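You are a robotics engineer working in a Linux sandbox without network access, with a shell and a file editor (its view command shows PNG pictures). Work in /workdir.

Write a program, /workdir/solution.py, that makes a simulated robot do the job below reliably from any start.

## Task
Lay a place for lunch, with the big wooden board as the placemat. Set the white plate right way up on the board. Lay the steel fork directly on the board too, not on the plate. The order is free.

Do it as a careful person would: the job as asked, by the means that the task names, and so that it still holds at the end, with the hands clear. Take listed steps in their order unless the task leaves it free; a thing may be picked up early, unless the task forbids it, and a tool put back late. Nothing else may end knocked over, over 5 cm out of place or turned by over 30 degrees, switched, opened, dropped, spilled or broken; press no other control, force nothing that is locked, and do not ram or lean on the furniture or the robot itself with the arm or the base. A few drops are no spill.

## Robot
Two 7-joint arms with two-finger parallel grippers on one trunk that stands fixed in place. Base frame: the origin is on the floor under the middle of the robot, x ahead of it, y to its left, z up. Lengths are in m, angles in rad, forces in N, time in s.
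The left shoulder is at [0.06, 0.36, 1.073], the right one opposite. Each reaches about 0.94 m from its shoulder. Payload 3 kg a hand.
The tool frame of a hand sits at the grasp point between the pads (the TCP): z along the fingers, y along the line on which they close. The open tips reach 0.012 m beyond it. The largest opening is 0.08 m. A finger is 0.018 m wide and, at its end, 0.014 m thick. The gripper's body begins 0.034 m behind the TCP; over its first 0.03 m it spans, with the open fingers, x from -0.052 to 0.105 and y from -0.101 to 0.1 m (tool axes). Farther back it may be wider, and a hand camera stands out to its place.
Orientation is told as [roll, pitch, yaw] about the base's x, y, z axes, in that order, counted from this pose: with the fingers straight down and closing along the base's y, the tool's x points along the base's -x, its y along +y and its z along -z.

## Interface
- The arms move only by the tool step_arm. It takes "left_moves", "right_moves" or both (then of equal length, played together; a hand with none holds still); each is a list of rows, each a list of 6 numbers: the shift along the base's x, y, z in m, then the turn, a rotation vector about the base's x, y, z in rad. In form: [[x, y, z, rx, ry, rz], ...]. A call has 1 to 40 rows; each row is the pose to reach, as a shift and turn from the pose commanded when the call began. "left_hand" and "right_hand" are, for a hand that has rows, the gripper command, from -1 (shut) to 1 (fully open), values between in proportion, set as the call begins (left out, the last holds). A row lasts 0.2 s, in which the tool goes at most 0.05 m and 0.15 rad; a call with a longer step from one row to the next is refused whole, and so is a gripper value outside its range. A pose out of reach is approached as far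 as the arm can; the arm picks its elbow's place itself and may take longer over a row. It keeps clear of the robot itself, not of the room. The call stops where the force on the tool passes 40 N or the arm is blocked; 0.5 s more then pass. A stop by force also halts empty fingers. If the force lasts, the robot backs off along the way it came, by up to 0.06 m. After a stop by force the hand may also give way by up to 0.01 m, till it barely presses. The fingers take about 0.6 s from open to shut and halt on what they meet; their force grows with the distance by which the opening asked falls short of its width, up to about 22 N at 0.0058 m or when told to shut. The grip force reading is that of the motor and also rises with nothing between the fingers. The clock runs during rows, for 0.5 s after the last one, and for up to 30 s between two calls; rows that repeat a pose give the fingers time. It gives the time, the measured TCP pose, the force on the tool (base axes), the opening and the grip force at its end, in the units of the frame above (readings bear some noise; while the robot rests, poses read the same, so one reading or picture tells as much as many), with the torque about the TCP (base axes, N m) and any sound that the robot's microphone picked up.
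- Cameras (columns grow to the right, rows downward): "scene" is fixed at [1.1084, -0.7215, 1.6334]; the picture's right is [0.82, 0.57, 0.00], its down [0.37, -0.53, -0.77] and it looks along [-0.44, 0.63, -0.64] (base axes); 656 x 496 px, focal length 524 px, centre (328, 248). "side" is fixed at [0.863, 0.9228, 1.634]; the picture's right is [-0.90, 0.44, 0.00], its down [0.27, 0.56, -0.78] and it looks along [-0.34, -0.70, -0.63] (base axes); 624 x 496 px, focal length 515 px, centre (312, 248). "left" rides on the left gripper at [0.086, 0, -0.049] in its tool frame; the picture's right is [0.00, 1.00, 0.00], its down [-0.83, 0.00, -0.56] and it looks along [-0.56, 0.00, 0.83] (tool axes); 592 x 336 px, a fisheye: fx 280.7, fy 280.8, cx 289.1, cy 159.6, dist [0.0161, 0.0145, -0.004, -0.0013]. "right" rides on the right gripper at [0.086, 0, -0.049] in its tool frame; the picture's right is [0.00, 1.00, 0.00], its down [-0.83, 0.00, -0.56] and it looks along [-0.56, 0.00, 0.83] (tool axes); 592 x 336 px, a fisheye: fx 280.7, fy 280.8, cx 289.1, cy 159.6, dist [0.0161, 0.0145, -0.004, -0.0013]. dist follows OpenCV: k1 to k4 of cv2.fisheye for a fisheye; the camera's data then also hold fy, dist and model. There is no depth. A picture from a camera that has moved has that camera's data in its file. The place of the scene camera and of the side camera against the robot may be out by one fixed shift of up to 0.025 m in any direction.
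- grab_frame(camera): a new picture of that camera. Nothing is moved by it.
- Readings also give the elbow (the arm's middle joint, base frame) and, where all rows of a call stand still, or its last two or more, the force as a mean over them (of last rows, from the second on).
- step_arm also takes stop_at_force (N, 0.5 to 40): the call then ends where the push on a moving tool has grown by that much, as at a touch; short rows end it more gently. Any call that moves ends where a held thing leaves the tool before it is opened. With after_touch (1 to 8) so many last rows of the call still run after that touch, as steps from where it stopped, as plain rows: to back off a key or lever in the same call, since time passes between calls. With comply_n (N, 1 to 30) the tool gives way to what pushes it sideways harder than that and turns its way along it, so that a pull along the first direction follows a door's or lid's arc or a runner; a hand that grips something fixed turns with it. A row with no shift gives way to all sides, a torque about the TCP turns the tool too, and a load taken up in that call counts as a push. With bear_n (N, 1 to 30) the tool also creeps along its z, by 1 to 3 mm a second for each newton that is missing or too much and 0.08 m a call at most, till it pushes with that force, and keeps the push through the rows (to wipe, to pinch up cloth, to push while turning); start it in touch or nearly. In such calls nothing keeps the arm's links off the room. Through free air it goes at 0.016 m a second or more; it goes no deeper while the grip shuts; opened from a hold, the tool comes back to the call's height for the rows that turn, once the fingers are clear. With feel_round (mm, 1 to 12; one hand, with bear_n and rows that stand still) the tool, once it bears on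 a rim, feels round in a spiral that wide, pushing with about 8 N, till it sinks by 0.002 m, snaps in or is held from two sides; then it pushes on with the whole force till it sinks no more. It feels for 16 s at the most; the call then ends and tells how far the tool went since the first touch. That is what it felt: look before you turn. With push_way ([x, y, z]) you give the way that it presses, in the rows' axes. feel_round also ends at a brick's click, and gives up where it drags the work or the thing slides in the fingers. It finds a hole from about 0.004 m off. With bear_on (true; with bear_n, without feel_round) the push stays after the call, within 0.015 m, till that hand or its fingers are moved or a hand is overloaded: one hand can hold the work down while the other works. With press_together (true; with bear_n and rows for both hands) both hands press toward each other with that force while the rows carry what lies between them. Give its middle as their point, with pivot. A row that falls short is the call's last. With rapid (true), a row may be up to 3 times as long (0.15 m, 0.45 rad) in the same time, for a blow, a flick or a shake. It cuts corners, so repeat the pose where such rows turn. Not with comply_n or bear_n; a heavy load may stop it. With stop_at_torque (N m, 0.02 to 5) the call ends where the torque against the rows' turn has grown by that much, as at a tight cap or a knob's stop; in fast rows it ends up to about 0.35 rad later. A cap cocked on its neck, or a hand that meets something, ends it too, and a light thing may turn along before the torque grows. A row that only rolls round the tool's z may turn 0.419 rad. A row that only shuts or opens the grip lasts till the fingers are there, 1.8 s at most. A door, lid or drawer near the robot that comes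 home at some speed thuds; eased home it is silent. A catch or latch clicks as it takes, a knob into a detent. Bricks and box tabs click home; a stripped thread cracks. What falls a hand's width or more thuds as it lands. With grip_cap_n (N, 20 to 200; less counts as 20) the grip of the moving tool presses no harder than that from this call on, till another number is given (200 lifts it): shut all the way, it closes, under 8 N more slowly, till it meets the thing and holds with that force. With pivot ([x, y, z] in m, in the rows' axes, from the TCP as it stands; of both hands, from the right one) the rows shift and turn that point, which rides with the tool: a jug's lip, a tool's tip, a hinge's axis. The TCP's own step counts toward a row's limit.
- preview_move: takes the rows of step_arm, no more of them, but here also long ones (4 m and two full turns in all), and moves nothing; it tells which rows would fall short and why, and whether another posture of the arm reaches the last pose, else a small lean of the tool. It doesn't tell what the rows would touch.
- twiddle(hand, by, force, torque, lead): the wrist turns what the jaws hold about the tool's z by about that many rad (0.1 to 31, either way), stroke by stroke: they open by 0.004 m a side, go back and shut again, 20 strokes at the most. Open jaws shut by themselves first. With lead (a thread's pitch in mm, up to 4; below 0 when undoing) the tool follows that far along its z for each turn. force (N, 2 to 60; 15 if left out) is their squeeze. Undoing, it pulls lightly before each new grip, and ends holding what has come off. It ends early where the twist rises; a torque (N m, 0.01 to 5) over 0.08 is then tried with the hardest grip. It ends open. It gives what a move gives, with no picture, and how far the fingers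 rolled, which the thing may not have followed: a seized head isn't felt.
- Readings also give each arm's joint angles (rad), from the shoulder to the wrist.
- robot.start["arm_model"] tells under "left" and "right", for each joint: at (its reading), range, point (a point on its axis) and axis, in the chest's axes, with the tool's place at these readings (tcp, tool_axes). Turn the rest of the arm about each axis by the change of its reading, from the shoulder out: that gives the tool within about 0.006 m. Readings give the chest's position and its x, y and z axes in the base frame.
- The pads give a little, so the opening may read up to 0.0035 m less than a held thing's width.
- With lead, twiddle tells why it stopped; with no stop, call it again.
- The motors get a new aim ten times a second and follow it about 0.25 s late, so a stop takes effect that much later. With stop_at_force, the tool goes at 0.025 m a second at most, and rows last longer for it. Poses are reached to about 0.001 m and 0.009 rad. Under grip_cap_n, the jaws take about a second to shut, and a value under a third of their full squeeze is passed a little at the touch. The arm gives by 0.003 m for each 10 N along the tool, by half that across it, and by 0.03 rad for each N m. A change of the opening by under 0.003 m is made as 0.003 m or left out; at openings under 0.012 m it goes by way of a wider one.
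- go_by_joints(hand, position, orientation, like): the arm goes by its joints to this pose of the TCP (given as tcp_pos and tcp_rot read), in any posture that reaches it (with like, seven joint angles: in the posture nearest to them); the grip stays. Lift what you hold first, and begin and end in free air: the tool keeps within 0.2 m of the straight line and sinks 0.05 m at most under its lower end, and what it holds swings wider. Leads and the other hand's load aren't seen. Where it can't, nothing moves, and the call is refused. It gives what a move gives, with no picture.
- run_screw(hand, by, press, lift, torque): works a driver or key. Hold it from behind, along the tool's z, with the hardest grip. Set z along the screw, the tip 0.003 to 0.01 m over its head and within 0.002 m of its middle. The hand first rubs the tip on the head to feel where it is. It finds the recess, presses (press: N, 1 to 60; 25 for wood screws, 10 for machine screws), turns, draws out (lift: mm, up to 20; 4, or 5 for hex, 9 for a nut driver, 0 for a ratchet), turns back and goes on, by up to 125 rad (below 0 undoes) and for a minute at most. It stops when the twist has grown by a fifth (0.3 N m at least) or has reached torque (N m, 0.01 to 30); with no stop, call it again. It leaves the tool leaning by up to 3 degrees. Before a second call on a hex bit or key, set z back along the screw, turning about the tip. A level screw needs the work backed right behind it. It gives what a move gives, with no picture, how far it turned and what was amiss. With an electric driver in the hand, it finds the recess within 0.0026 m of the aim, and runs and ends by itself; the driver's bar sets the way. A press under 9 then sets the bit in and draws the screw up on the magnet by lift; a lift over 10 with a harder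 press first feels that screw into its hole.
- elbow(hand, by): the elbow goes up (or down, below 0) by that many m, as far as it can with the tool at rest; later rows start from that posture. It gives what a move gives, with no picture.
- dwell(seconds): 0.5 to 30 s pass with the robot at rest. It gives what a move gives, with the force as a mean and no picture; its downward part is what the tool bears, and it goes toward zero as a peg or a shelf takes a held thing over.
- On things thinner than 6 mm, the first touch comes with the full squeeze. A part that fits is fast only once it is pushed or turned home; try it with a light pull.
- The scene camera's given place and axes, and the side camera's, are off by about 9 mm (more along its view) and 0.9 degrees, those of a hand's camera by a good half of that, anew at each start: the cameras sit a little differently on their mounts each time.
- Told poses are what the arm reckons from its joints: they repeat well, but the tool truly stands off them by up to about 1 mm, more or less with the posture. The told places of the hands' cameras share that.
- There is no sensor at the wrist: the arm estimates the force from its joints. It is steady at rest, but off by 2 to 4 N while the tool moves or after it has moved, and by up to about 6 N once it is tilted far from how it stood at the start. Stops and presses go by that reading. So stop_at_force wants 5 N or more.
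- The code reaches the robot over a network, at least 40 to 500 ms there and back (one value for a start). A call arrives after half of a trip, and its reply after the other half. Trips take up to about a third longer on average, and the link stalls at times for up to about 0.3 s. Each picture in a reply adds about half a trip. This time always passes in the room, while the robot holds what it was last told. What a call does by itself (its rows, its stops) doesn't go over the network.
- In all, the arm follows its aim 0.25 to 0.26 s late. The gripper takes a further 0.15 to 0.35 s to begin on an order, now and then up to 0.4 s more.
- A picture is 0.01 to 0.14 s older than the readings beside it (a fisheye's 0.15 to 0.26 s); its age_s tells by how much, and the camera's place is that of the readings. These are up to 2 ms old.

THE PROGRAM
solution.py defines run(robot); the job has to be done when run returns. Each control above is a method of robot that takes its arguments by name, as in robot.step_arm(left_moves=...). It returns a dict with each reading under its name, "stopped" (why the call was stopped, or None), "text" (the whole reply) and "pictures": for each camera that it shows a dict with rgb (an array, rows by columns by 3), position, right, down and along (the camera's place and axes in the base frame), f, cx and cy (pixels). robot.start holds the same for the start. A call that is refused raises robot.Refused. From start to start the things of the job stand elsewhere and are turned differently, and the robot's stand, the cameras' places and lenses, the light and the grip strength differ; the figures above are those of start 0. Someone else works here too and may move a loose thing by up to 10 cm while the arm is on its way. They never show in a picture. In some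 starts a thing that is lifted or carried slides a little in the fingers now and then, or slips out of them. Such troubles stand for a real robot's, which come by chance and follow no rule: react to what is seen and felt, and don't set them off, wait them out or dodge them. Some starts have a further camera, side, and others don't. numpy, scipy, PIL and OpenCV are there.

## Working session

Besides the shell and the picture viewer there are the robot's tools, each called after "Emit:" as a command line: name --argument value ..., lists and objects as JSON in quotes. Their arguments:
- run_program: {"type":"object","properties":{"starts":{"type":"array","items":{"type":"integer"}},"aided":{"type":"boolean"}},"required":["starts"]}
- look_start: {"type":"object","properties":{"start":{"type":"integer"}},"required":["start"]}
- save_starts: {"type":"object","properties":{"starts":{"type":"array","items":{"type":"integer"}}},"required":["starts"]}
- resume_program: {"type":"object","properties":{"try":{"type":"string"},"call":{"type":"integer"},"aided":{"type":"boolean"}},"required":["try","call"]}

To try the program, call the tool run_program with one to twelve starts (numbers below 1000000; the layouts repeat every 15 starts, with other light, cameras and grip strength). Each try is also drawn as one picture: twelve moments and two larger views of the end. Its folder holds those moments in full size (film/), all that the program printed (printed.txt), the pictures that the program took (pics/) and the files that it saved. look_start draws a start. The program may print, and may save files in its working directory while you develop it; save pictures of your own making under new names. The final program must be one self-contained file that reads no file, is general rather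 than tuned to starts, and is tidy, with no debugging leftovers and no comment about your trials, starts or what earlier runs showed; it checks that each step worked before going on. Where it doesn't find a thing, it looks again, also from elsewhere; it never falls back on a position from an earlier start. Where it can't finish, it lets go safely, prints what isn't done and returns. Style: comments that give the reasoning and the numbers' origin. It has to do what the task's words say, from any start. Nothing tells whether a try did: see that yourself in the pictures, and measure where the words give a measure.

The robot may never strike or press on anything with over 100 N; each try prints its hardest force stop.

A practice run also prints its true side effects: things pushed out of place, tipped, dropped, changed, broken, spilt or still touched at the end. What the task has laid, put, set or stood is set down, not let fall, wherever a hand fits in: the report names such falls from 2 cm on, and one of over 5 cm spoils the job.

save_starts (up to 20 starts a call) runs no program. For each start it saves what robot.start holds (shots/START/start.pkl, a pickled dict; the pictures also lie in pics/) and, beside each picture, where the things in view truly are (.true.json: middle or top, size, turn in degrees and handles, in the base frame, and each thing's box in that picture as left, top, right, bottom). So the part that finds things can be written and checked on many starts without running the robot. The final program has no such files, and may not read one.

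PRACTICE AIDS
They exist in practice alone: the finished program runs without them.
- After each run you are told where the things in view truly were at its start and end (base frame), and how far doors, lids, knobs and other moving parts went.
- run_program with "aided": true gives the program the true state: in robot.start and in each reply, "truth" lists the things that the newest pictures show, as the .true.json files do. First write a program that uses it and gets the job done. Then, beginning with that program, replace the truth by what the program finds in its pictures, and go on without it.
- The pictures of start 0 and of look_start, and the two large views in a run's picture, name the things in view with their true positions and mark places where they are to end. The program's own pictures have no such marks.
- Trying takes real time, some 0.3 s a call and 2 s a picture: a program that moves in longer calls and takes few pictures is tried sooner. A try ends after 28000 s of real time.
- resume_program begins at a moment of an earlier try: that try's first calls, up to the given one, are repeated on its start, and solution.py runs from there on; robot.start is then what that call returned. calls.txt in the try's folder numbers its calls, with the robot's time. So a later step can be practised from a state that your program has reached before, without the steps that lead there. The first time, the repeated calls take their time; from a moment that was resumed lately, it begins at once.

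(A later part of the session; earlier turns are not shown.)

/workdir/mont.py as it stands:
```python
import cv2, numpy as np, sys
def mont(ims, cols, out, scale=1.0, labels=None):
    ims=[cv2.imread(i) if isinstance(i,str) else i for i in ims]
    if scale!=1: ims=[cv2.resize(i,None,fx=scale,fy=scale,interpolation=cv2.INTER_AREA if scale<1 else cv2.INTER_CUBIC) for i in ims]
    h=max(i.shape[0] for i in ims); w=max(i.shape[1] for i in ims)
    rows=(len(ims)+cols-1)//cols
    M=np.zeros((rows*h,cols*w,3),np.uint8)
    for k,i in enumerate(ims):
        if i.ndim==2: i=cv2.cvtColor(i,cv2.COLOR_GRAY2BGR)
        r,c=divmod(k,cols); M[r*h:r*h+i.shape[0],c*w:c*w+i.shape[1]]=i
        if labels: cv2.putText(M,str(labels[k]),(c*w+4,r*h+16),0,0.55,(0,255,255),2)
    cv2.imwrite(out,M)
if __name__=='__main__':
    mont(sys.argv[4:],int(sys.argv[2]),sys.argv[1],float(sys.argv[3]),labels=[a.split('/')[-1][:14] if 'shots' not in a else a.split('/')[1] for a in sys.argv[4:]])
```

Emit:
run_program --starts '[100,101,102,103,104,105]' --aided true

```text
start 100: the program ran to its end; ended at 70 s after 51 calls; force stops 0; side effects: none; picture: runs/004_start100/film.png
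truly, at the start (base frame, m): side plate middle [0.77, 0.4, 0.982], turned 180.0 degrees; large chopping board middle [0.72, -0.035, 0.919], turned -90.0 degrees; fork middle [0.776, -0.392, 0.921], turned -1.0 degrees; cereal bowl middle [0.77, 0.4, 0.944], turned 180.0 degrees; dial middle [0.95, -0.4, 0.958], turned to 0.0 degrees (shut 0.0, open 355.0); kitchen timer middle [0.95, -0.4, 0.927], turned -90.0 degrees; shallow drawer middle [0.841, 0.135, 0.775], slid to 0.0 (shut 0.0, open 0.37)
truly, at the end (base frame, m): side plate middle [0.692, -0.006, 0.938], turned 168.0 degrees; large chopping board middle [0.72, -0.035, 0.919], turned -90.0 degrees; fork middle [0.72, -0.175, 0.939], turned 0.0 degrees; dial middle [0.95, -0.4, 0.958], turned to 0.0 degrees (shut 0.0, open 355.0); kitchen timer middle [0.95, -0.4, 0.927], turned -90.0 degrees; cereal bowl middle [0.77, 0.4, 0.944], turned -180.0 degrees; tea bag middle [1.09, -0.1, 0.915]; shallow drawer middle [0.841, 0.135, 0.775], slid to 0.0 (shut 0.0, open 0.37)
truly, parts that move: dial turns from 0 (shut) to 355 (open) degrees: 0 at the start, 0 to 0 on the way, 0 at the end; shallow drawer slides from 0 (shut) to 370 (open) mm: 0 at the start, 0 to 0 on the way, 0 at the end; toaster browning dial turns from 0 (shut) to 250 (open) degrees: 100 at the start, 100 to 100 on the way, 100 at the end; food cupboard door turns from 0 (shut) to 98 (open) degrees: 0 at the start, 0 to 0 on the way, 0 at the end
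563] F [2.8, -1.1, 3.1] T [0.19, 0.49, -0.09] w 0.016 0.1 stop  
  see p_out [('side plate', [0.692, -0.006, 0.938], 168.0, 0)]
t=37.9 left [0.5461, -0.0055, 1.1036] [1.084, 0.007, -1.566] F [2.9, -1.7, 1.3] T [0.4, 0.42, -0.16] w 0.08 0.1 stop  
t=41.9 left [0.5897, 0.0452, 1.2386] [0.004, 0.25, 0.002] F [0.3, 0.7, 0.0] T [-0.15, 0.04, -0.14] w 0.08 0.0 stop  
  see board2 []
t=45.0 left [0.4498, 0.4197, 1.1999] [-0.005, -0.002, 0.0] F [0.2, -0.3, -1.1] T [0.22, -0.14, -0.08] w 0.08 0.1 stop  
t=47.1 right [0.6699, -0.4154, 1.1999] [0.0, 0.148, -0.004] F [0.6, -1.0, 0.0] T [0.14, 0.04, 0.1] w 0.08 0.1 stop  
  see f_over []
t=48.4 right [0.6695, -0.4148, 1.1997] [-0.002, 0.002, 0.005] F [-0.8, 0.0, 0.8] T [-0.03, -0.03, -0.04] w 0.08 0.1 stop  
t=50.5 right [0.7482, -0.3922, 1.0298] [-0.002, 0.007, -0.012] F [-0.3, -1.7, 0.6] T [0.15, -0.04, 0.08] w 0.048 0.1 stop  
  see f_top []
t=52.0 right [0.748, -0.392, 0.9604] [-0.002, 0.007, -0.012] F [-0.4, -1.1, -0.2] T [0.13, 0.0, 0.2] w 0.048 0.0 stop  
  see f_low []
t=55.4 right [0.7483, -0.392, 0.9223] [-0.002, 0.007, -0.012] F [0.4, -1.5, 1.4] T [0.12, 0.07, 0.15] w 0.048 0.1 stop stopped in row 12 (right hand): the force on the tool changed by as much as was asked; the 
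t=56.3 right [0.7486, -0.3922, 0.9248] [-0.002, 0.007, -0.012] F [0.8, -0.9, 0.5] T [0.04, 0.06, -0.01] w 0.048 0.0 stop  
t=58.5 right [0.7485, -0.3921, 0.9248] [-0.002, 0.005, -0.012] F [0.9, -1.0, 0.5] T [0.05, 0.05, -0.02] w 0.0076 43.6 stop  
  see f_shut []
t=60.6 right [0.7478, -0.3917, 0.9846] [-0.002, 0.007, -0.012] F [-0.4, -0.9, 0.2] T [0.07, 0.02, -0.1] w 0.0076 43.9 stop  
  see f_lift [('fork', [0.775, -0.393, 0.981], -1.0, 0)]
t=63.3 right [0.6933, -0.1749, 0.9793] [0.0, 0.0, 0.002] F [0.4, -0.9, 0.2] T [0.11, 0.07, -0.12] w 0.0076 44.7 stop  
  see f_above [('fork', [0.721, -0.175, 0.976], 0.0, 0)]
t=64.8 right [0.6932, -0.175, 0.9542] [0.0, -0.002, 0.002] F [-0.2, -2.1, 0.4] T [0.27, 0.03, 0.09] w 0.0076 43.6 stop  
t=66.5 right [0.693, -0.1752, 0.9428] [0.0, 0.0, 0.002] F [-0.9, -0.2, 0.6] T [0.05, -0.11, 0.1] w 0.0076 44.2 stop stopped in row 5 (right hand): the force on the tool changed by as much as was asked; the  
t=68.1 right [0.6931, -0.1751, 0.945] [0.0, 0.0, 0.002] F [-0.4, 0.4, 0.7] T [-0.02, -0.05, 0.01] w 0.0276 0.0 stop  
t=70.0 right [0.6928, -0.1751, 1.0645] [0.0, -0.002, 0.002] F [0.5, -1.8, 1.8] T [0.07, -0.02, -0.05] w 0.0276 0.0 stop  
  see f_done [('fork', [0.72, -0.175, 0.939], 0.0, 0)]
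  see end []

start 101: the program ran to its end; ended at 78 s after 51 calls; force stops 0; side effects: none; picture: runs/004_start101/film.png
truly, at the start (base frame, m): side plate middle [0.77, 0.4, 0.982], turned 180.0 degrees; large chopping board middle [0.72, -0.035, 0.919], turned -90.0 degrees; fork middle [0.763, -0.508, 0.921], turned -46.0 degrees; cereal bowl middle [0.77, 0.4, 0.944], turned 180.0 degrees
truly, at the end (base frame, m): side plate middle [0.692, -0.005, 0.938], turned 169.0 degrees; large chopping board middle [0.72, -0.035, 0.919], turned -90.0 degrees; fork middle [0.72, -0.176, 0.939], turned 0.0 degrees; dial middle [0.95, -0.4, 0.958], turned to 0.0 degrees (shut 0.0, open 355.0); kitchen timer middle [0.95, -0.4, 0.927], turned -90.0 degrees; cereal bowl middle [0.77, 0.4, 0.944], turned -180.0 degrees; tea bag middle [1.09, -0.1, 0.915]; shallow drawer middle [0.841, 0.135, 0.775], slid to 0.0 (shut 0.0, open 0.37)
truly, parts that move: toaster browning dial turns from 0 (shut) to 250 (open) degrees: 100 at the start, 100 to 100 on the way, 100 at the end; shallow drawer slides from 0 (shut) to 370 (open) mm: 0 at the start, 0 to 0 on the way, 0 at the end; dial turns from 0 (shut) to 355 (open) degrees: 0 at the start, 0 to 0 on the way, 0 at the end; food cupboard door turns from 0 (shut) to 98 (open) degrees: 0 at the start, 0 to 0 on the way, 0 at the end
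 -0.24] w 0.016 0.0 stop  
  see p_out [('side plate', [0.692, -0.005, 0.938], 169.0, 0)]
t=40.9 left [0.5459, -0.0052, 1.1042] [1.082, 0.002, -1.573] F [-3.5, 2.0, -2.7] T [-0.26, -0.4, -0.28] w 0.0792 0.0 stop  
t=45.1 left [0.5897, 0.0451, 1.2383] [0.002, 0.251, -0.002] F [-0.2, -0.3, -0.1] T [0.03, 0.19, 0.15] w 0.0792 0.1 stop  
  see board2 []
t=48.5 left [0.4501, 0.4195, 1.2001] [-0.007, 0.0, -0.002] F [-0.5, 0.4, 0.8] T [-0.1, -0.02, 0.27] w 0.0792 0.0 stop  
t=50.8 right [0.6704, -0.4151, 1.1999] [0.003, 0.148, 0.002] F [-0.9, 2.1, 2.2] T [-0.35, -0.13, 0.02] w 0.0801 0.1 stop  
  see f_over []
t=52.4 right [0.6698, -0.4145, 1.2] [-0.005, 0.007, 0.0] F [1.3, 1.3, 2.0] T [-0.31, 0.13, 0.07] w 0.0801 0.1 stop  
t=54.8 right [0.7442, -0.4897, 1.0299] [-0.004, 0.003, -0.805] F [-1.5, -0.8, 0.8] T [0.16, -0.18, 0.18] w 0.0479 0.1 stop  
  see f_top []
t=56.5 right [0.7435, -0.4888, 0.96] [-0.004, 0.003, -0.805] F [-0.2, 2.4, 2.3] T [-0.35, -0.04, 0.08] w 0.0479 0.0 stop  
  see f_low []
t=60.1 right [0.7437, -0.4882, 0.9221] [-0.004, 0.001, -0.805] F [-2.3, 0.5, 3.4] T [-0.18, -0.27, 0.23] w 0.0479 0.1 stop stopped in row 12 (right hand): the force on the tool changed by as much as was asked; the 
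t=61.1 right [0.7441, -0.4886, 0.9248] [-0.004, 0.001, -0.805] F [-1.4, 1.4, 0.5] T [-0.2, -0.18, 0.03] w 0.0479 0.2 stop  
t=63.9 right [0.7441, -0.4884, 0.9246] [-0.004, 0.001, -0.805] F [-1.5, 1.1, 0.5] T [-0.21, -0.2, 0.05] w 0.0078 27.9 stop  
  see f_shut []
t=66.2 right [0.7435, -0.489, 0.9843] [-0.004, 0.003, -0.805] F [-0.3, -0.5, 1.0] T [-0.05, -0.05, 0.14] w 0.0078 28.2 stop  
  see f_lift [('fork', [0.762, -0.509, 0.98], -46.0, 0)]
t=69.6 right [0.6931, -0.1743, 0.9793] [-0.003, 0.005, -0.005] F [0.3, -0.8, 1.1] T [-0.06, -0.1, 0.09] w 0.0078 28.3 stop  
  see f_above [('fork', [0.72, -0.175, 0.975], 0.0, 0)]
t=71.4 right [0.693, -0.1747, 0.9545] [-0.003, 0.005, -0.005] F [1.2, 1.1, 1.8] T [-0.11, 0.1, 0.16] w 0.0078 28.2 stop  
t=73.2 right [0.6933, -0.1746, 0.9428] [-0.003, 0.005, -0.005] F [1.5, -0.1, 3.0] T [-0.04, 0.12, 0.17] w 0.0078 28.5 stop stopped in row 5 (right hand): the force on the tool changed by as much as was asked; the  
t=75.0 right [0.6931, -0.1744, 0.9446] [-0.003, 0.005, -0.005] F [0.9, 0.3, 1.7] T [-0.12, 0.09, 0.0] w 0.0279 0.0 stop  
t=77.0 right [0.6934, -0.1748, 1.0643] [-0.003, 0.005, -0.005] F [0.5, 0.9, -0.1] T [-0.2, -0.04, 0.1] w 0.0279 0.1 stop  
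  see f_done [('fork', [0.72, -0.176, 0.939], 0.0, 0)]
  see end []

start 102: the program ran to its end; ended at 66 s after 46 calls; force stops 0; side effects: none; picture: runs/004_start102/film.png
truly, at the start (base frame, m): side plate middle [0.77, 0.35, 0.982], turned 180.0 degrees; large chopping board middle [0.72, -0.085, 0.919], turned -90.0 degrees; fork middle [0.779, -0.52, 0.921], turned -114.0 degrees; cereal bowl middle [0.77, 0.35, 0.944], turned 180.0 degrees; dial middle [0.95, -0.45, 0.958], turned to 0.0 degrees (shut 0.0, open 355.0); kitchen timer middle [0.95, -0.45, 0.927], turned -90.0 degrees
truly, at the end (base frame, m): side plate middle [0.692, -0.054, 0.938], turned 169.0 degrees; large chopping board middle [0.72, -0.085, 0.919], turned -90.0 degrees; fork middle [0.78, -0.517, 0.921], turned -113.0 degrees; dial middle [0.95, -0.45, 0.958], turned to 0.0 degrees (shut 0.0, open 355.0); kitchen timer middle [0.95, -0.45, 0.927], turned -90.0 degrees; dish cloth middle [1.078, -0.692, 0.911], its own corners [[1.199, -0.557, 0.912], [0.952, -0.57, 0.911], [0.962, -0.819, 0.911], [1.209, -0.806, 0.912]], 100% lying open; cereal bowl middle [0.77, 0.35, 0.944], turned -180.0 degrees; steel mixing bowl middle [1.17, -0.37, 0.96], turned 180.0 degrees
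truly, parts that move: dial turns from 0 (shut) to 355 (open) degrees: 0 at the start, 0 to 0 on the way, 0 at the end; toaster browning dial turns from 0 (shut) to 250 (open) degrees: 100 at the start, 100 to 100 on the way, 100 at the end; shallow drawer slides from 0 (shut) to 370 (open) mm: 0 at the start, 0 to 0 on the way, 0 at the end; food cupboard door turns from 0 (shut) to 98 (open) degrees: 0 at the start, 0 to 0 on the way, 0 at the end
34, -0.0547, 0.9701] [1.08, 0.002, -1.571] F [1.1, 0.8, -1.9] T [0.2, 0.4, 0.08] w 0.0042 24.9 stop  
  see p_low [('side plate', [0.693, -0.054, 0.959], 169.0, 5)]
t=32.9 left [0.6027, -0.055, 0.9476] [1.105, 0.002, -1.567] F [2.4, 1.8, -0.5] T [-0.03, 0.22, 0.15] w 0.0042 25.1 stop stopped in row 9 (left hand): the force on the tool changed by as much as was asked; the c 
t=34.8 left [0.6052, -0.0552, 0.9528] [1.083, 0.002, -1.569] F [0.0, 4.9, 0.8] T [-0.06, 0.3, -0.34] w 0.016 0.5 stop  
t=37.2 left [0.5461, -0.0548, 0.9529] [1.085, 0.0, -1.569] F [3.0, 1.6, 0.1] T [0.22, 0.27, 0.05] w 0.016 0.1 stop  
  see p_out [('side plate', [0.692, -0.054, 0.938], 169.0, 0)]
t=39.0 left [0.5458, -0.0543, 1.1028] [1.084, 0.002, -1.569] F [2.0, 0.3, -2.0] T [0.06, 0.24, 0.03] w 0.0802 0.1 stop  
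t=43.1 left [0.5904, -0.0052, 1.2387] [0.003, 0.248, 0.002] F [0.6, -0.8, -0.8] T [0.16, 0.21, 0.0] w 0.0802 0.0 stop  
  see board2 []
t=46.6 left [0.4492, 0.4196, 1.1998] [-0.002, 0.0, -0.002] F [0.6, -0.4, -0.1] T [0.04, 0.03, 0.09] w 0.0802 0.1 stop  
t=48.9 right [0.67, -0.4645, 1.2006] [0.004, 0.15, 0.0] F [-0.9, 0.1, 0.4] T [0.04, -0.18, -0.06] w 0.0802 0.1 stop  
  see f_over []
t=50.2 right [0.6701, -0.4649, 1.1995] [-0.002, 0.0, -0.002] F [0.2, -0.9, 0.0] T [0.15, 0.11, 0.11] w 0.0802 0.1 stop  
t=52.9 right [0.7896, -0.495, 1.0303] [-0.002, -0.003, 1.152] F [-1.2, 0.2, 1.2] T [0.02, -0.08, 0.03] w 0.0479 0.0 stop  
  see f_top []
t=54.7 right [0.7905, -0.4949, 0.9601] [-0.002, -0.003, 1.15] F [-1.1, 0.9, -0.7] T [-0.05, -0.16, 0.08] w 0.0479 0.0 stop  
  see f_low []
t=58.2 right [0.7907, -0.4951, 0.9224] [-0.002, -0.002, 1.15] F [-0.6, -0.1, -0.8] T [-0.06, -0.13, 0.18] w 0.0479 0.1 stop stopped in row 12 (right hand): the force on the tool changed by as much as was asked; the 
t=59.1 right [0.7907, -0.4951, 0.9247] [-0.002, -0.003, 1.15] F [-0.6, 0.3, -0.6] T [-0.08, -0.18, 0.03] w 0.0479 0.0 stop  
t=61.4 right [0.7907, -0.495, 0.9246] [-0.002, -0.003, 1.15] F [-0.5, 0.2, -0.8] T [-0.09, -0.18, 0.03] w 0.008 25.3 stop  
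  see f_shut []
t=63.1 right [0.7905, -0.4949, 0.9775] [-0.003, -0.003, 1.15] F [-1.7, 0.7, -0.1] T [-0.01, -0.21, 0.1] w 0.0 18.1 stop stopped in row 5 (right hand): the held thing left the tool; the commanded pose is now the 
  see f_lift [('fork', [0.78, -0.517, 0.921], -113.0, 0)]
LOST FORK
t=65.3 right [0.7897, -0.4949, 1.0978] [-0.003, -0.003, 1.15] F [-1.6, 0.0, 0.1] T [-0.17, -0.2, 0.11] w 0.0281 0.1 stop  
  see f_done []
  see end []

start 103: the program ran to its end; ended at 69 s after 51 calls; force stops 0; side effects: none; picture: runs/004_start103/film.png
truly, at the start (base frame, m): side plate middle [0.72, 0.35, 0.982], turned -180.0 degrees; large chopping board middle [0.67, -0.085, 0.919], turned -90.0 degrees; fork middle [0.801, -0.547, 0.921], turned -80.0 degrees; cereal bowl middle [0.72, 0.35, 0.944], turned -180.0 degrees; dial middle [0.9, -0.45, 0.958], turned to 0.0 degrees (shut 0.0, open 355.0); kitchen timer middle [0.9, -0.45, 0.927], turned -90.0 degrees
truly, at the end (base frame, m): side plate middle [0.641, -0.055, 0.938], turned 169.0 degrees; large chopping board middle [0.67, -0.085, 0.919], turned -90.0 degrees; fork middle [0.671, -0.225, 0.939], turned 0.0 degrees; dial middle [0.9, -0.45, 0.958], turned to 0.0 degrees (shut 0.0, open 355.0); kitchen timer middle [0.9, -0.45, 0.927], turned -90.0 degrees; cereal bowl middle [0.72, 0.35, 0.944], turned 180.0 degrees; tea bag middle [1.04, -0.15, 0.915]; shallow drawer middle [0.791, 0.085, 0.775], slid to 0.0 (shut 0.0, open 0.37)
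truly, parts that move: dial turns from 0 (shut) to 355 (open) degrees: 0 at the start, 0 to 0 on the way, 0 at the end; toaster browning dial turns from 0 (shut) to 250 (open) degrees: 100 at the start, 100 to 100 on the way, 100 at the end; shallow drawer slides from 0 (shut) to 370 (open) mm: 0 at the start, 0 to 0 on the way, 0 at the end
] T [0.17, -0.49, -0.11] w 0.016 0.0 stop  
  see p_out [('side plate', [0.641, -0.055, 0.938], 169.0, 0)]
t=36.1 left [0.496, -0.0554, 1.1038] [1.082, 0.0, -1.566] F [-1.1, -0.2, -4.0] T [-0.01, -0.51, -0.06] w 0.0796 0.1 stop  
t=40.1 left [0.5401, -0.0044, 1.2383] [0.0, 0.253, -0.002] F [-1.4, 0.2, -0.3] T [0.1, -0.1, -0.25] w 0.0796 0.0 stop  
  see board2 []
t=43.1 left [0.4495, 0.4195, 1.2] [-0.004, -0.004, -0.003] F [-0.4, 1.3, -0.4] T [-0.2, -0.04, -0.11] w 0.0796 0.1 stop  
t=45.0 right [0.62, -0.4648, 1.2002] [-0.005, 0.148, 0.0] F [-0.1, 0.7, 0.5] T [-0.01, -0.11, -0.06] w 0.0799 0.1 stop  
  see f_over []
t=46.2 right [0.6194, -0.4648, 1.2007] [0.007, 0.001, 0.002] F [0.7, -0.1, 2.0] T [0.14, -0.01, -0.06] w 0.0799 0.1 stop  
t=49.4 right [0.7962, -0.5199, 1.0298] [0.007, 0.0, -1.396] F [0.5, 1.2, 3.0] T [-0.14, 0.06, -0.08] w 0.0481 0.1 stop  
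  see f_top []
t=50.8 right [0.7959, -0.5201, 0.9597] [0.005, 0.0, -1.396] F [1.2, 0.6, 0.2] T [-0.01, 0.01, -0.01] w 0.0481 0.0 stop  
  see f_low []
t=54.0 right [0.7958, -0.5203, 0.9221] [0.005, 0.0, -1.396] F [-0.7, 1.2, 3.5] T [-0.16, -0.14, -0.01] w 0.0481 0.5 stop stopped in row 12 (right hand): the force on the tool changed by as much as was asked; the 
t=54.8 right [0.7959, -0.5205, 0.9244] [0.005, 0.0, -1.396] F [-0.3, 1.2, 1.5] T [-0.11, -0.04, -0.05] w 0.0481 0.2 stop  
t=57.2 right [0.796, -0.5203, 0.925] [0.005, 0.0, -1.396] F [-0.3, 1.6, 1.3] T [-0.12, -0.09, -0.15] w 0.0077 40.1 stop  
  see f_shut []
t=59.2 right [0.7962, -0.52, 0.9843] [0.005, 0.0, -1.396] F [-0.4, 0.0, 0.3] T [0.02, -0.17, -0.2] w 0.0077 39.8 stop  
  see f_lift [('fork', [0.801, -0.547, 0.981], -80.0, 0)]
t=62.5 right [0.6431, -0.2252, 0.9796] [0.002, 0.003, 0.002] F [-0.2, -0.3, 0.7] T [-0.04, -0.1, 0.07] w 0.0077 39.7 stop  
  see f_above [('fork', [0.67, -0.225, 0.976], 0.0, 0)]
t=63.9 right [0.6431, -0.2252, 0.9549] [0.002, 0.005, 0.002] F [0.6, 0.2, 1.5] T [-0.06, -0.01, 0.12] w 0.0077 40.4 stop  
t=65.6 right [0.6432, -0.2251, 0.9422] [0.002, 0.003, 0.002] F [-1.0, 1.2, 1.9] T [-0.1, -0.11, -0.01] w 0.0077 40.0 stop stopped in row 5 (right hand): the force on the tool changed by as much as was asked; the  
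t=67.2 right [0.6433, -0.225, 0.944] [0.002, 0.003, 0.002] F [-0.9, 1.5, 0.2] T [-0.11, -0.01, -0.06] w 0.0277 0.1 stop  
t=69.0 right [0.6428, -0.2252, 1.0642] [0.002, 0.003, 0.002] F [0.0, -0.1, 0.4] T [0.03, 0.0, 0.05] w 0.0277 0.0 stop  
  see f_done [('fork', [0.671, -0.225, 0.939], 0.0, 0)]
  see end []

start 104: the program ran to its end; ended at 78 s after 51 calls; force stops 0; side effects: none; picture: runs/004_start104/film.png
truly, at the start (base frame, m): side plate middle [0.82, 0.35, 0.982], turned -180.0 degrees; large chopping board middle [0.77, -0.085, 0.919], turned -90.0 degrees; fork middle [0.706, -0.427, 0.921], turned 85.0 degrees
truly, at the end (base frame, m): side plate middle [0.744, -0.055, 0.938], turned 169.0 degrees; large chopping board middle [0.77, -0.085, 0.919], turned -90.0 degrees; fork middle [0.77, -0.225, 0.939], turned 0.0 degrees; dial middle [1.0, -0.45, 0.958], turned to 0.0 degrees (shut 0.0, open 355.0); kitchen timer middle [1.0, -0.45, 0.927], turned -90.0 degrees; tea bag middle [1.14, -0.15, 0.915]; shallow drawer middle [0.891, 0.085, 0.775], slid to 0.0 (shut 0.0, open 0.37)
truly, parts that move: toaster browning dial turns from 0 (shut) to 250 (open) degrees: 100 at the start, 100 to 100 on the way, 100 at the end; shallow drawer slides from 0 (shut) to 370 (open) mm: 0 at the start, 0 to 0 on the way, 0 at the end; dial turns from 0 (shut) to 355 (open) degrees: 0 at the start, 0 to 0 on the way, 0 at the end; food cupboard door turns from 0 (shut) to 98 (open) degrees: 0 at the start, 0 to 0 on the way, 0 at the end
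3, -0.09, 0.23] w 0.0159 0.2 stop  
  see p_out [('side plate', [0.744, -0.055, 0.938], 169.0, 0)]
t=41.5 left [0.5959, -0.0545, 1.1054] [1.072, -0.002, -1.564] F [-0.3, -2.1, -1.8] T [0.1, -0.1, 0.14] w 0.0796 0.0 stop  
t=45.0 left [0.6321, -0.0148, 1.2156] [0.143, 0.085, -0.252] F [-1.0, 0.2, -0.8] T [0.08, -0.14, -0.13] w 0.0796 0.2 stop  
  see board2 []
t=48.8 left [0.4496, 0.42, 1.1999] [0.005, -0.002, 0.003] F [-0.5, -1.1, -0.2] T [0.19, -0.11, -0.05] w 0.0796 0.0 stop  
t=51.0 right [0.679, -0.4648, 1.2002] [0.0, 0.147, 0.002] F [-1.5, 0.5, -3.2] T [0.05, -0.01, -0.06] w 0.08 0.0 stop  
  see f_over []
t=52.4 right [0.6794, -0.4648, 1.2006] [0.0, 0.002, 0.0] F [0.2, 0.9, -2.3] T [0.11, -0.12, -0.12] w 0.08 0.0 stop  
t=55.7 right [0.7033, -0.4545, 1.0301] [0.0, 0.004, 1.48] F [0.5, 0.6, -2.2] T [0.07, 0.01, -0.02] w 0.048 0.0 stop  
  see f_top []
t=57.5 right [0.703, -0.4536, 0.9596] [-0.002, 0.004, 1.48] F [2.0, -0.2, -1.5] T [0.17, 0.15, -0.11] w 0.048 0.1 stop  
  see f_low []
t=60.8 right [0.7029, -0.4534, 0.9225] [-0.002, 0.004, 1.48] F [0.2, 1.1, 1.6] T [0.09, -0.07, -0.03] w 0.048 0.1 stop stopped in row 12 (right hand): the force on the tool changed by as much as was asked; the 
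t=61.7 right [0.7025, -0.4534, 0.9246] [-0.002, 0.004, 1.48] F [0.4, -1.2, 1.9] T [0.16, -0.03, -0.02] w 0.048 0.0 stop  
t=64.2 right [0.7028, -0.4534, 0.9255] [-0.002, 0.004, 1.478] F [1.2, -1.0, 1.2] T [0.05, 0.11, -0.14] w 0.0076 44.9 stop  
  see f_shut []
t=66.5 right [0.7026, -0.4534, 0.9852] [-0.002, 0.004, 1.48] F [1.2, 0.6, -1.2] T [0.11, 0.01, -0.05] w 0.0076 44.4 stop  
  see f_lift [('fork', [0.705, -0.427, 0.98], 85.0, 0)]
t=70.0 right [0.7435, -0.2244, 0.9792] [-0.004, 0.002, 0.007] F [1.3, 1.1, -2.2] T [-0.11, 0.11, -0.03] w 0.0076 44.3 stop  
  see f_above [('fork', [0.771, -0.225, 0.974], 0.0, 0)]
t=71.6 right [0.7434, -0.2245, 0.9534] [-0.004, 0.003, -0.002] F [1.8, -0.2, 0.4] T [0.2, 0.04, -0.1] w 0.0076 44.8 stop  
t=73.3 right [0.7432, -0.2248, 0.9438] [-0.004, 0.001, -0.002] F [0.4, -1.9, -1.2] T [0.29, -0.11, -0.07] w 0.0076 44.7 stop stopped in row 5 (right hand): the force on the tool changed by as much as was asked; the  
t=75.0 right [0.7436, -0.2247, 0.9457] [-0.004, 0.001, -0.002] F [-0.7, -0.5, -0.7] T [0.28, -0.03, -0.06] w 0.0278 0.1 stop  
t=76.9 right [0.7429, -0.2249, 1.066] [-0.004, 0.001, -0.002] F [-0.5, -1.8, -0.2] T [0.29, -0.13, -0.04] w 0.0278 0.1 stop  
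  see f_done [('fork', [0.77, -0.225, 0.939], 0.0, 0)]
  see end []

start 105: the program ran to its end; ended at 68 s after 46 calls; force stops 0; side effects: none; picture: runs/004_start105/film.png
truly, at the start (base frame, m): side plate middle [0.82, 0.4, 0.982], turned -180.0 degrees; large chopping board middle [0.77, -0.035, 0.919], turned -90.0 degrees; fork middle [0.782, -0.449, 0.921], turned -50.0 degrees; cereal bowl middle [0.82, 0.4, 0.944], turned -180.0 degrees; dial middle [1.0, -0.4, 0.958], turned to 0.0 degrees (shut 0.0, open 355.0)
truly, at the end (base frame, m): side plate middle [0.741, -0.004, 0.938], turned 169.0 degrees; large chopping board middle [0.77, -0.035, 0.919], turned -90.0 degrees; fork middle [0.777, -0.433, 0.921], turned -52.0 degrees; dial middle [1.0, -0.4, 0.958], turned to 0.0 degrees (shut 0.0, open 355.0); kitchen timer middle [1.0, -0.4, 0.927], turned -90.0 degrees
truly, parts that move: dial turns from 0 (shut) to 355 (open) degrees: 0 at the start, 0 to 0 on the way, 0 at the end; toaster browning dial turns from 0 (shut) to 250 (open) degrees: 100 at the start, 100 to 100 on the way, 100 at the end; shallow drawer slides from 0 (shut) to 370 (open) mm: 0 at the start, 0 to 0 on the way, 0 at the end; food cupboard door turns from 0 (shut) to 98 (open) degrees: 0 at the start, 0 to 0 on the way, 0 at the end
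 left [0.6527, -0.0056, 0.9714] [1.079, 0.004, -1.569] F [1.0, 1.2, -1.7] T [-0.25, 0.54, -0.21] w 0.0041 33.7 stop  
  see p_low [('side plate', [0.742, -0.004, 0.959], 169.0, 5)]
t=33.8 left [0.6527, -0.0057, 0.9486] [1.105, 0.007, -1.567] F [1.8, 1.9, 1.9] T [-0.24, 0.17, -0.22] w 0.0041 34.3 stop stopped in row 9 (left hand): the force on the tool changed by as much as was asked; the c 
t=35.7 left [0.6549, -0.0054, 0.9539] [1.078, 0.002, -1.567] F [-0.3, 0.3, 1.7] T [-0.2, 0.29, -0.28] w 0.016 0.2 stop  
t=38.2 left [0.5958, -0.0053, 0.9532] [1.078, 0.002, -1.567] F [2.5, 1.2, 0.2] T [-0.22, 0.2, -0.26] w 0.016 0.0 stop  
  see p_out [('side plate', [0.741, -0.004, 0.938], 169.0, 0)]
t=40.0 left [0.596, -0.0053, 1.1034] [1.077, 0.005, -1.569] F [1.0, 1.2, 0.4] T [-0.17, 0.05, -0.23] w 0.0801 0.1 stop  
t=44.0 left [0.637, 0.042, 1.2303] [0.049, 0.19, -0.077] F [-0.2, 1.7, -1.7] T [-0.09, -0.04, 0.06] w 0.0801 0.0 stop  
  see board2 []
t=47.8 left [0.4498, 0.4204, 1.2002] [-0.002, 0.002, 0.0] F [0.9, 0.0, 0.1] T [0.08, 0.03, 0.08] w 0.0801 0.1 stop  
t=49.9 right [0.6796, -0.4146, 1.199] [0.0, 0.148, -0.002] F [-1.0, 2.1, -0.1] T [-0.12, -0.24, -0.01] w 0.0801 0.1 stop  
  see f_over []
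t=51.4 right [0.6797, -0.4149, 1.1994] [-0.005, 0.002, 0.002] F [0.0, 1.0, 0.2] T [0.03, -0.12, -0.07] w 0.0801 0.2 stop  
t=53.6 right [0.7655, -0.428, 1.0303] [0.0, 0.002, -0.869] F [0.3, 0.8, -0.3] T [-0.06, -0.08, -0.03] w 0.0479 0.0 stop  
  see f_top []
t=55.5 right [0.7641, -0.428, 0.96] [0.0, 0.002, -0.869] F [-0.1, 1.0, 0.8] T [-0.16, -0.1, -0.04] w 0.0479 0.1 stop  
  see f_low []
t=59.1 right [0.7648, -0.4274, 0.922] [0.0, 0.002, -0.869] F [0.4, 0.9, 0.7] T [-0.09, 0.02, 0.05] w 0.0479 0.1 stop stopped in row 12 (right hand): the force on the tool changed by as much as was asked; the 
t=60.0 right [0.7648, -0.4276, 0.9242] [0.0, 0.002, -0.869] F [-0.2, 0.6, 0.8] T [0.04, -0.1, -0.04] w 0.0479 0.0 stop  
t=62.8 right [0.7648, -0.4276, 0.924] [0.0, 0.002, -0.869] F [-0.3, 0.4, 0.9] T [0.04, -0.11, -0.05] w 0.0078 34.4 stop  
  see f_shut []
t=64.9 right [0.7644, -0.4275, 0.9845] [0.0, 0.002, -0.869] F [0.6, 0.6, -0.8] T [0.03, -0.03, -0.05] w 0.0 26.9 stop stopped in row 6 (right hand): the held thing left the tool; the commanded pose is now the 
  see f_lift [('fork', [0.777, -0.433, 0.921], -52.0, 0)]
LOST FORK
t=67.2 right [0.7639, -0.4276, 1.1045] [0.0, 0.002, -0.869] F [1.9, 2.0, 0.1] T [-0.12, 0.09, 0.05] w 0.0281 0.0 stop  
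  see f_done []
  see end []
```

```bash
cd /workdir; for s in 100 101 102 103 104 105; do echo == $s; grep -E "see .*\[\(" runs/004_start$s/printed.txt | grep -v "f_" | sed "s/('side plate',//; s/  see //" | tr '\n' ' '; echo; grep -E "^\[" runs/004_start$s/printed.txt | tr '\n' ' '; echo; done; python3 - <<'E'
import pickle
from mont import mont
ims=[];lab=[]
for s in (100,101,103,104):
    L=pickle.load(open(f'runs/004_start{s}/log.pkl','rb'))
    for t in ('board','p_over','p_top'):
        e=[e for e in L if e['tag']==t][0]; ims.append(e['pic']['rgb'][...,::-1]); lab.append(f'{s} {t}')
mont(ims,3,'tmp/a.png',1,lab)
ims=[];lab=[]
for s in (100,101,102,103,104,105):
    L=pickle.load(open(f'runs/004_start{s}/log.pkl','rb'))
    for t in ('f_over','f_top','f_low'):
        e=[e for e in L if e['tag']==t][0]; ims.append(e['pic']['rgb'][...,::-1]); lab.append(f'{s} {t}')
mont(ims,3,'tmp/b.png',0.9,lab)
E
```

```text
== 100
p_lift [ [0.769, 0.401, 1.009], -180.0, 4)] p_mid [ [0.732, 0.188, 1.01], 169.0, 4)] p_above [ [0.692, -0.006, 0.995], 169.0, 4)] p_low [ [0.693, -0.006, 0.96], 169.0, 4)] p_out [ [0.692, -0.006, 0.938], 168.0, 0)] 
[-0.253, -0.12, 0.133, 2.232, -2.257, 0.077, 0.737] [-0.171, 0.199, 0.12, 2.155, -2.674, 0.325, 1.176] 
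== 101
p_lift [ [0.769, 0.4, 1.009], -179.0, 4)] p_mid [ [0.732, 0.189, 1.009], 169.0, 5)] p_above [ [0.692, -0.005, 0.994], 169.0, 4)] p_low [ [0.693, -0.005, 0.959], 169.0, 4)] p_out [ [0.692, -0.005, 0.938], 169.0, 0)] 
[-0.258, -0.12, 0.138, 2.234, -2.234, 0.079, 0.717] [-0.175, 0.199, 0.124, 2.154, -2.681, 0.319, 1.176] 
== 102
p_lift [ [0.769, 0.35, 1.009], -180.0, 4)] p_mid [ [0.732, 0.139, 1.009], 169.0, 5)] p_above [ [0.692, -0.055, 0.995], 169.0, 5)] p_low [ [0.693, -0.054, 0.959], 169.0, 5)] p_out [ [0.692, -0.054, 0.938], 169.0, 0)] 
[-0.188, -0.138, 0.168, 2.279, -2.016, 0.161, 0.555] [-0.129, 0.195, 0.168, 2.176, -2.496, 0.374, 1.042] 
== 103
p_lift [ [0.718, 0.35, 1.009], -180.0, 5)] p_mid [ [0.68, 0.139, 1.009], 169.0, 5)] p_above [ [0.641, -0.056, 0.994], 168.0, 5)] p_low [ [0.642, -0.055, 0.959], 169.0, 5)] p_out [ [0.641, -0.055, 0.938], 169.0, 0)] 
[-0.354, -0.297, 0.325, 2.409, -2.128, 0.11, 0.719] [-0.215, 0.072, 0.26, 2.34, -2.539, 0.407, 1.107] 
== 104
p_lift [ [0.819, 0.35, 1.009], -180.0, 5)] p_mid [ [0.782, 0.138, 1.01], 169.0, 5)] p_above [ [0.742, -0.055, 0.994], 168.0, 5)] p_low [ [0.743, -0.055, 0.959], 169.0, 5)] p_out [ [0.744, -0.055, 0.938], 169.0, 0)] 
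[-0.689, 0.005, 0.675, 2.131, -1.983, 0.178, 0.501] [-0.648, 0.401, 0.71, 2.042, -2.368, 0.466, 0.726] 
== 105
p_lift [ [0.818, 0.4, 1.009], -180.0, 5)] p_mid [ [0.781, 0.189, 1.008], 169.0, 5)] p_above [ [0.742, -0.004, 0.993], 169.0, 5)] p_low [ [0.742, -0.004, 0.959], 169.0, 5)] p_out [ [0.741, -0.004, 0.938], 169.0, 0)] 
[-0.18, 0.019, 0.07, 2.089, -2.164, 0.094, 0.635] [-0.194, 0.332, 0.141, 1.972, -2.587, 0.276, 1.059] 
```

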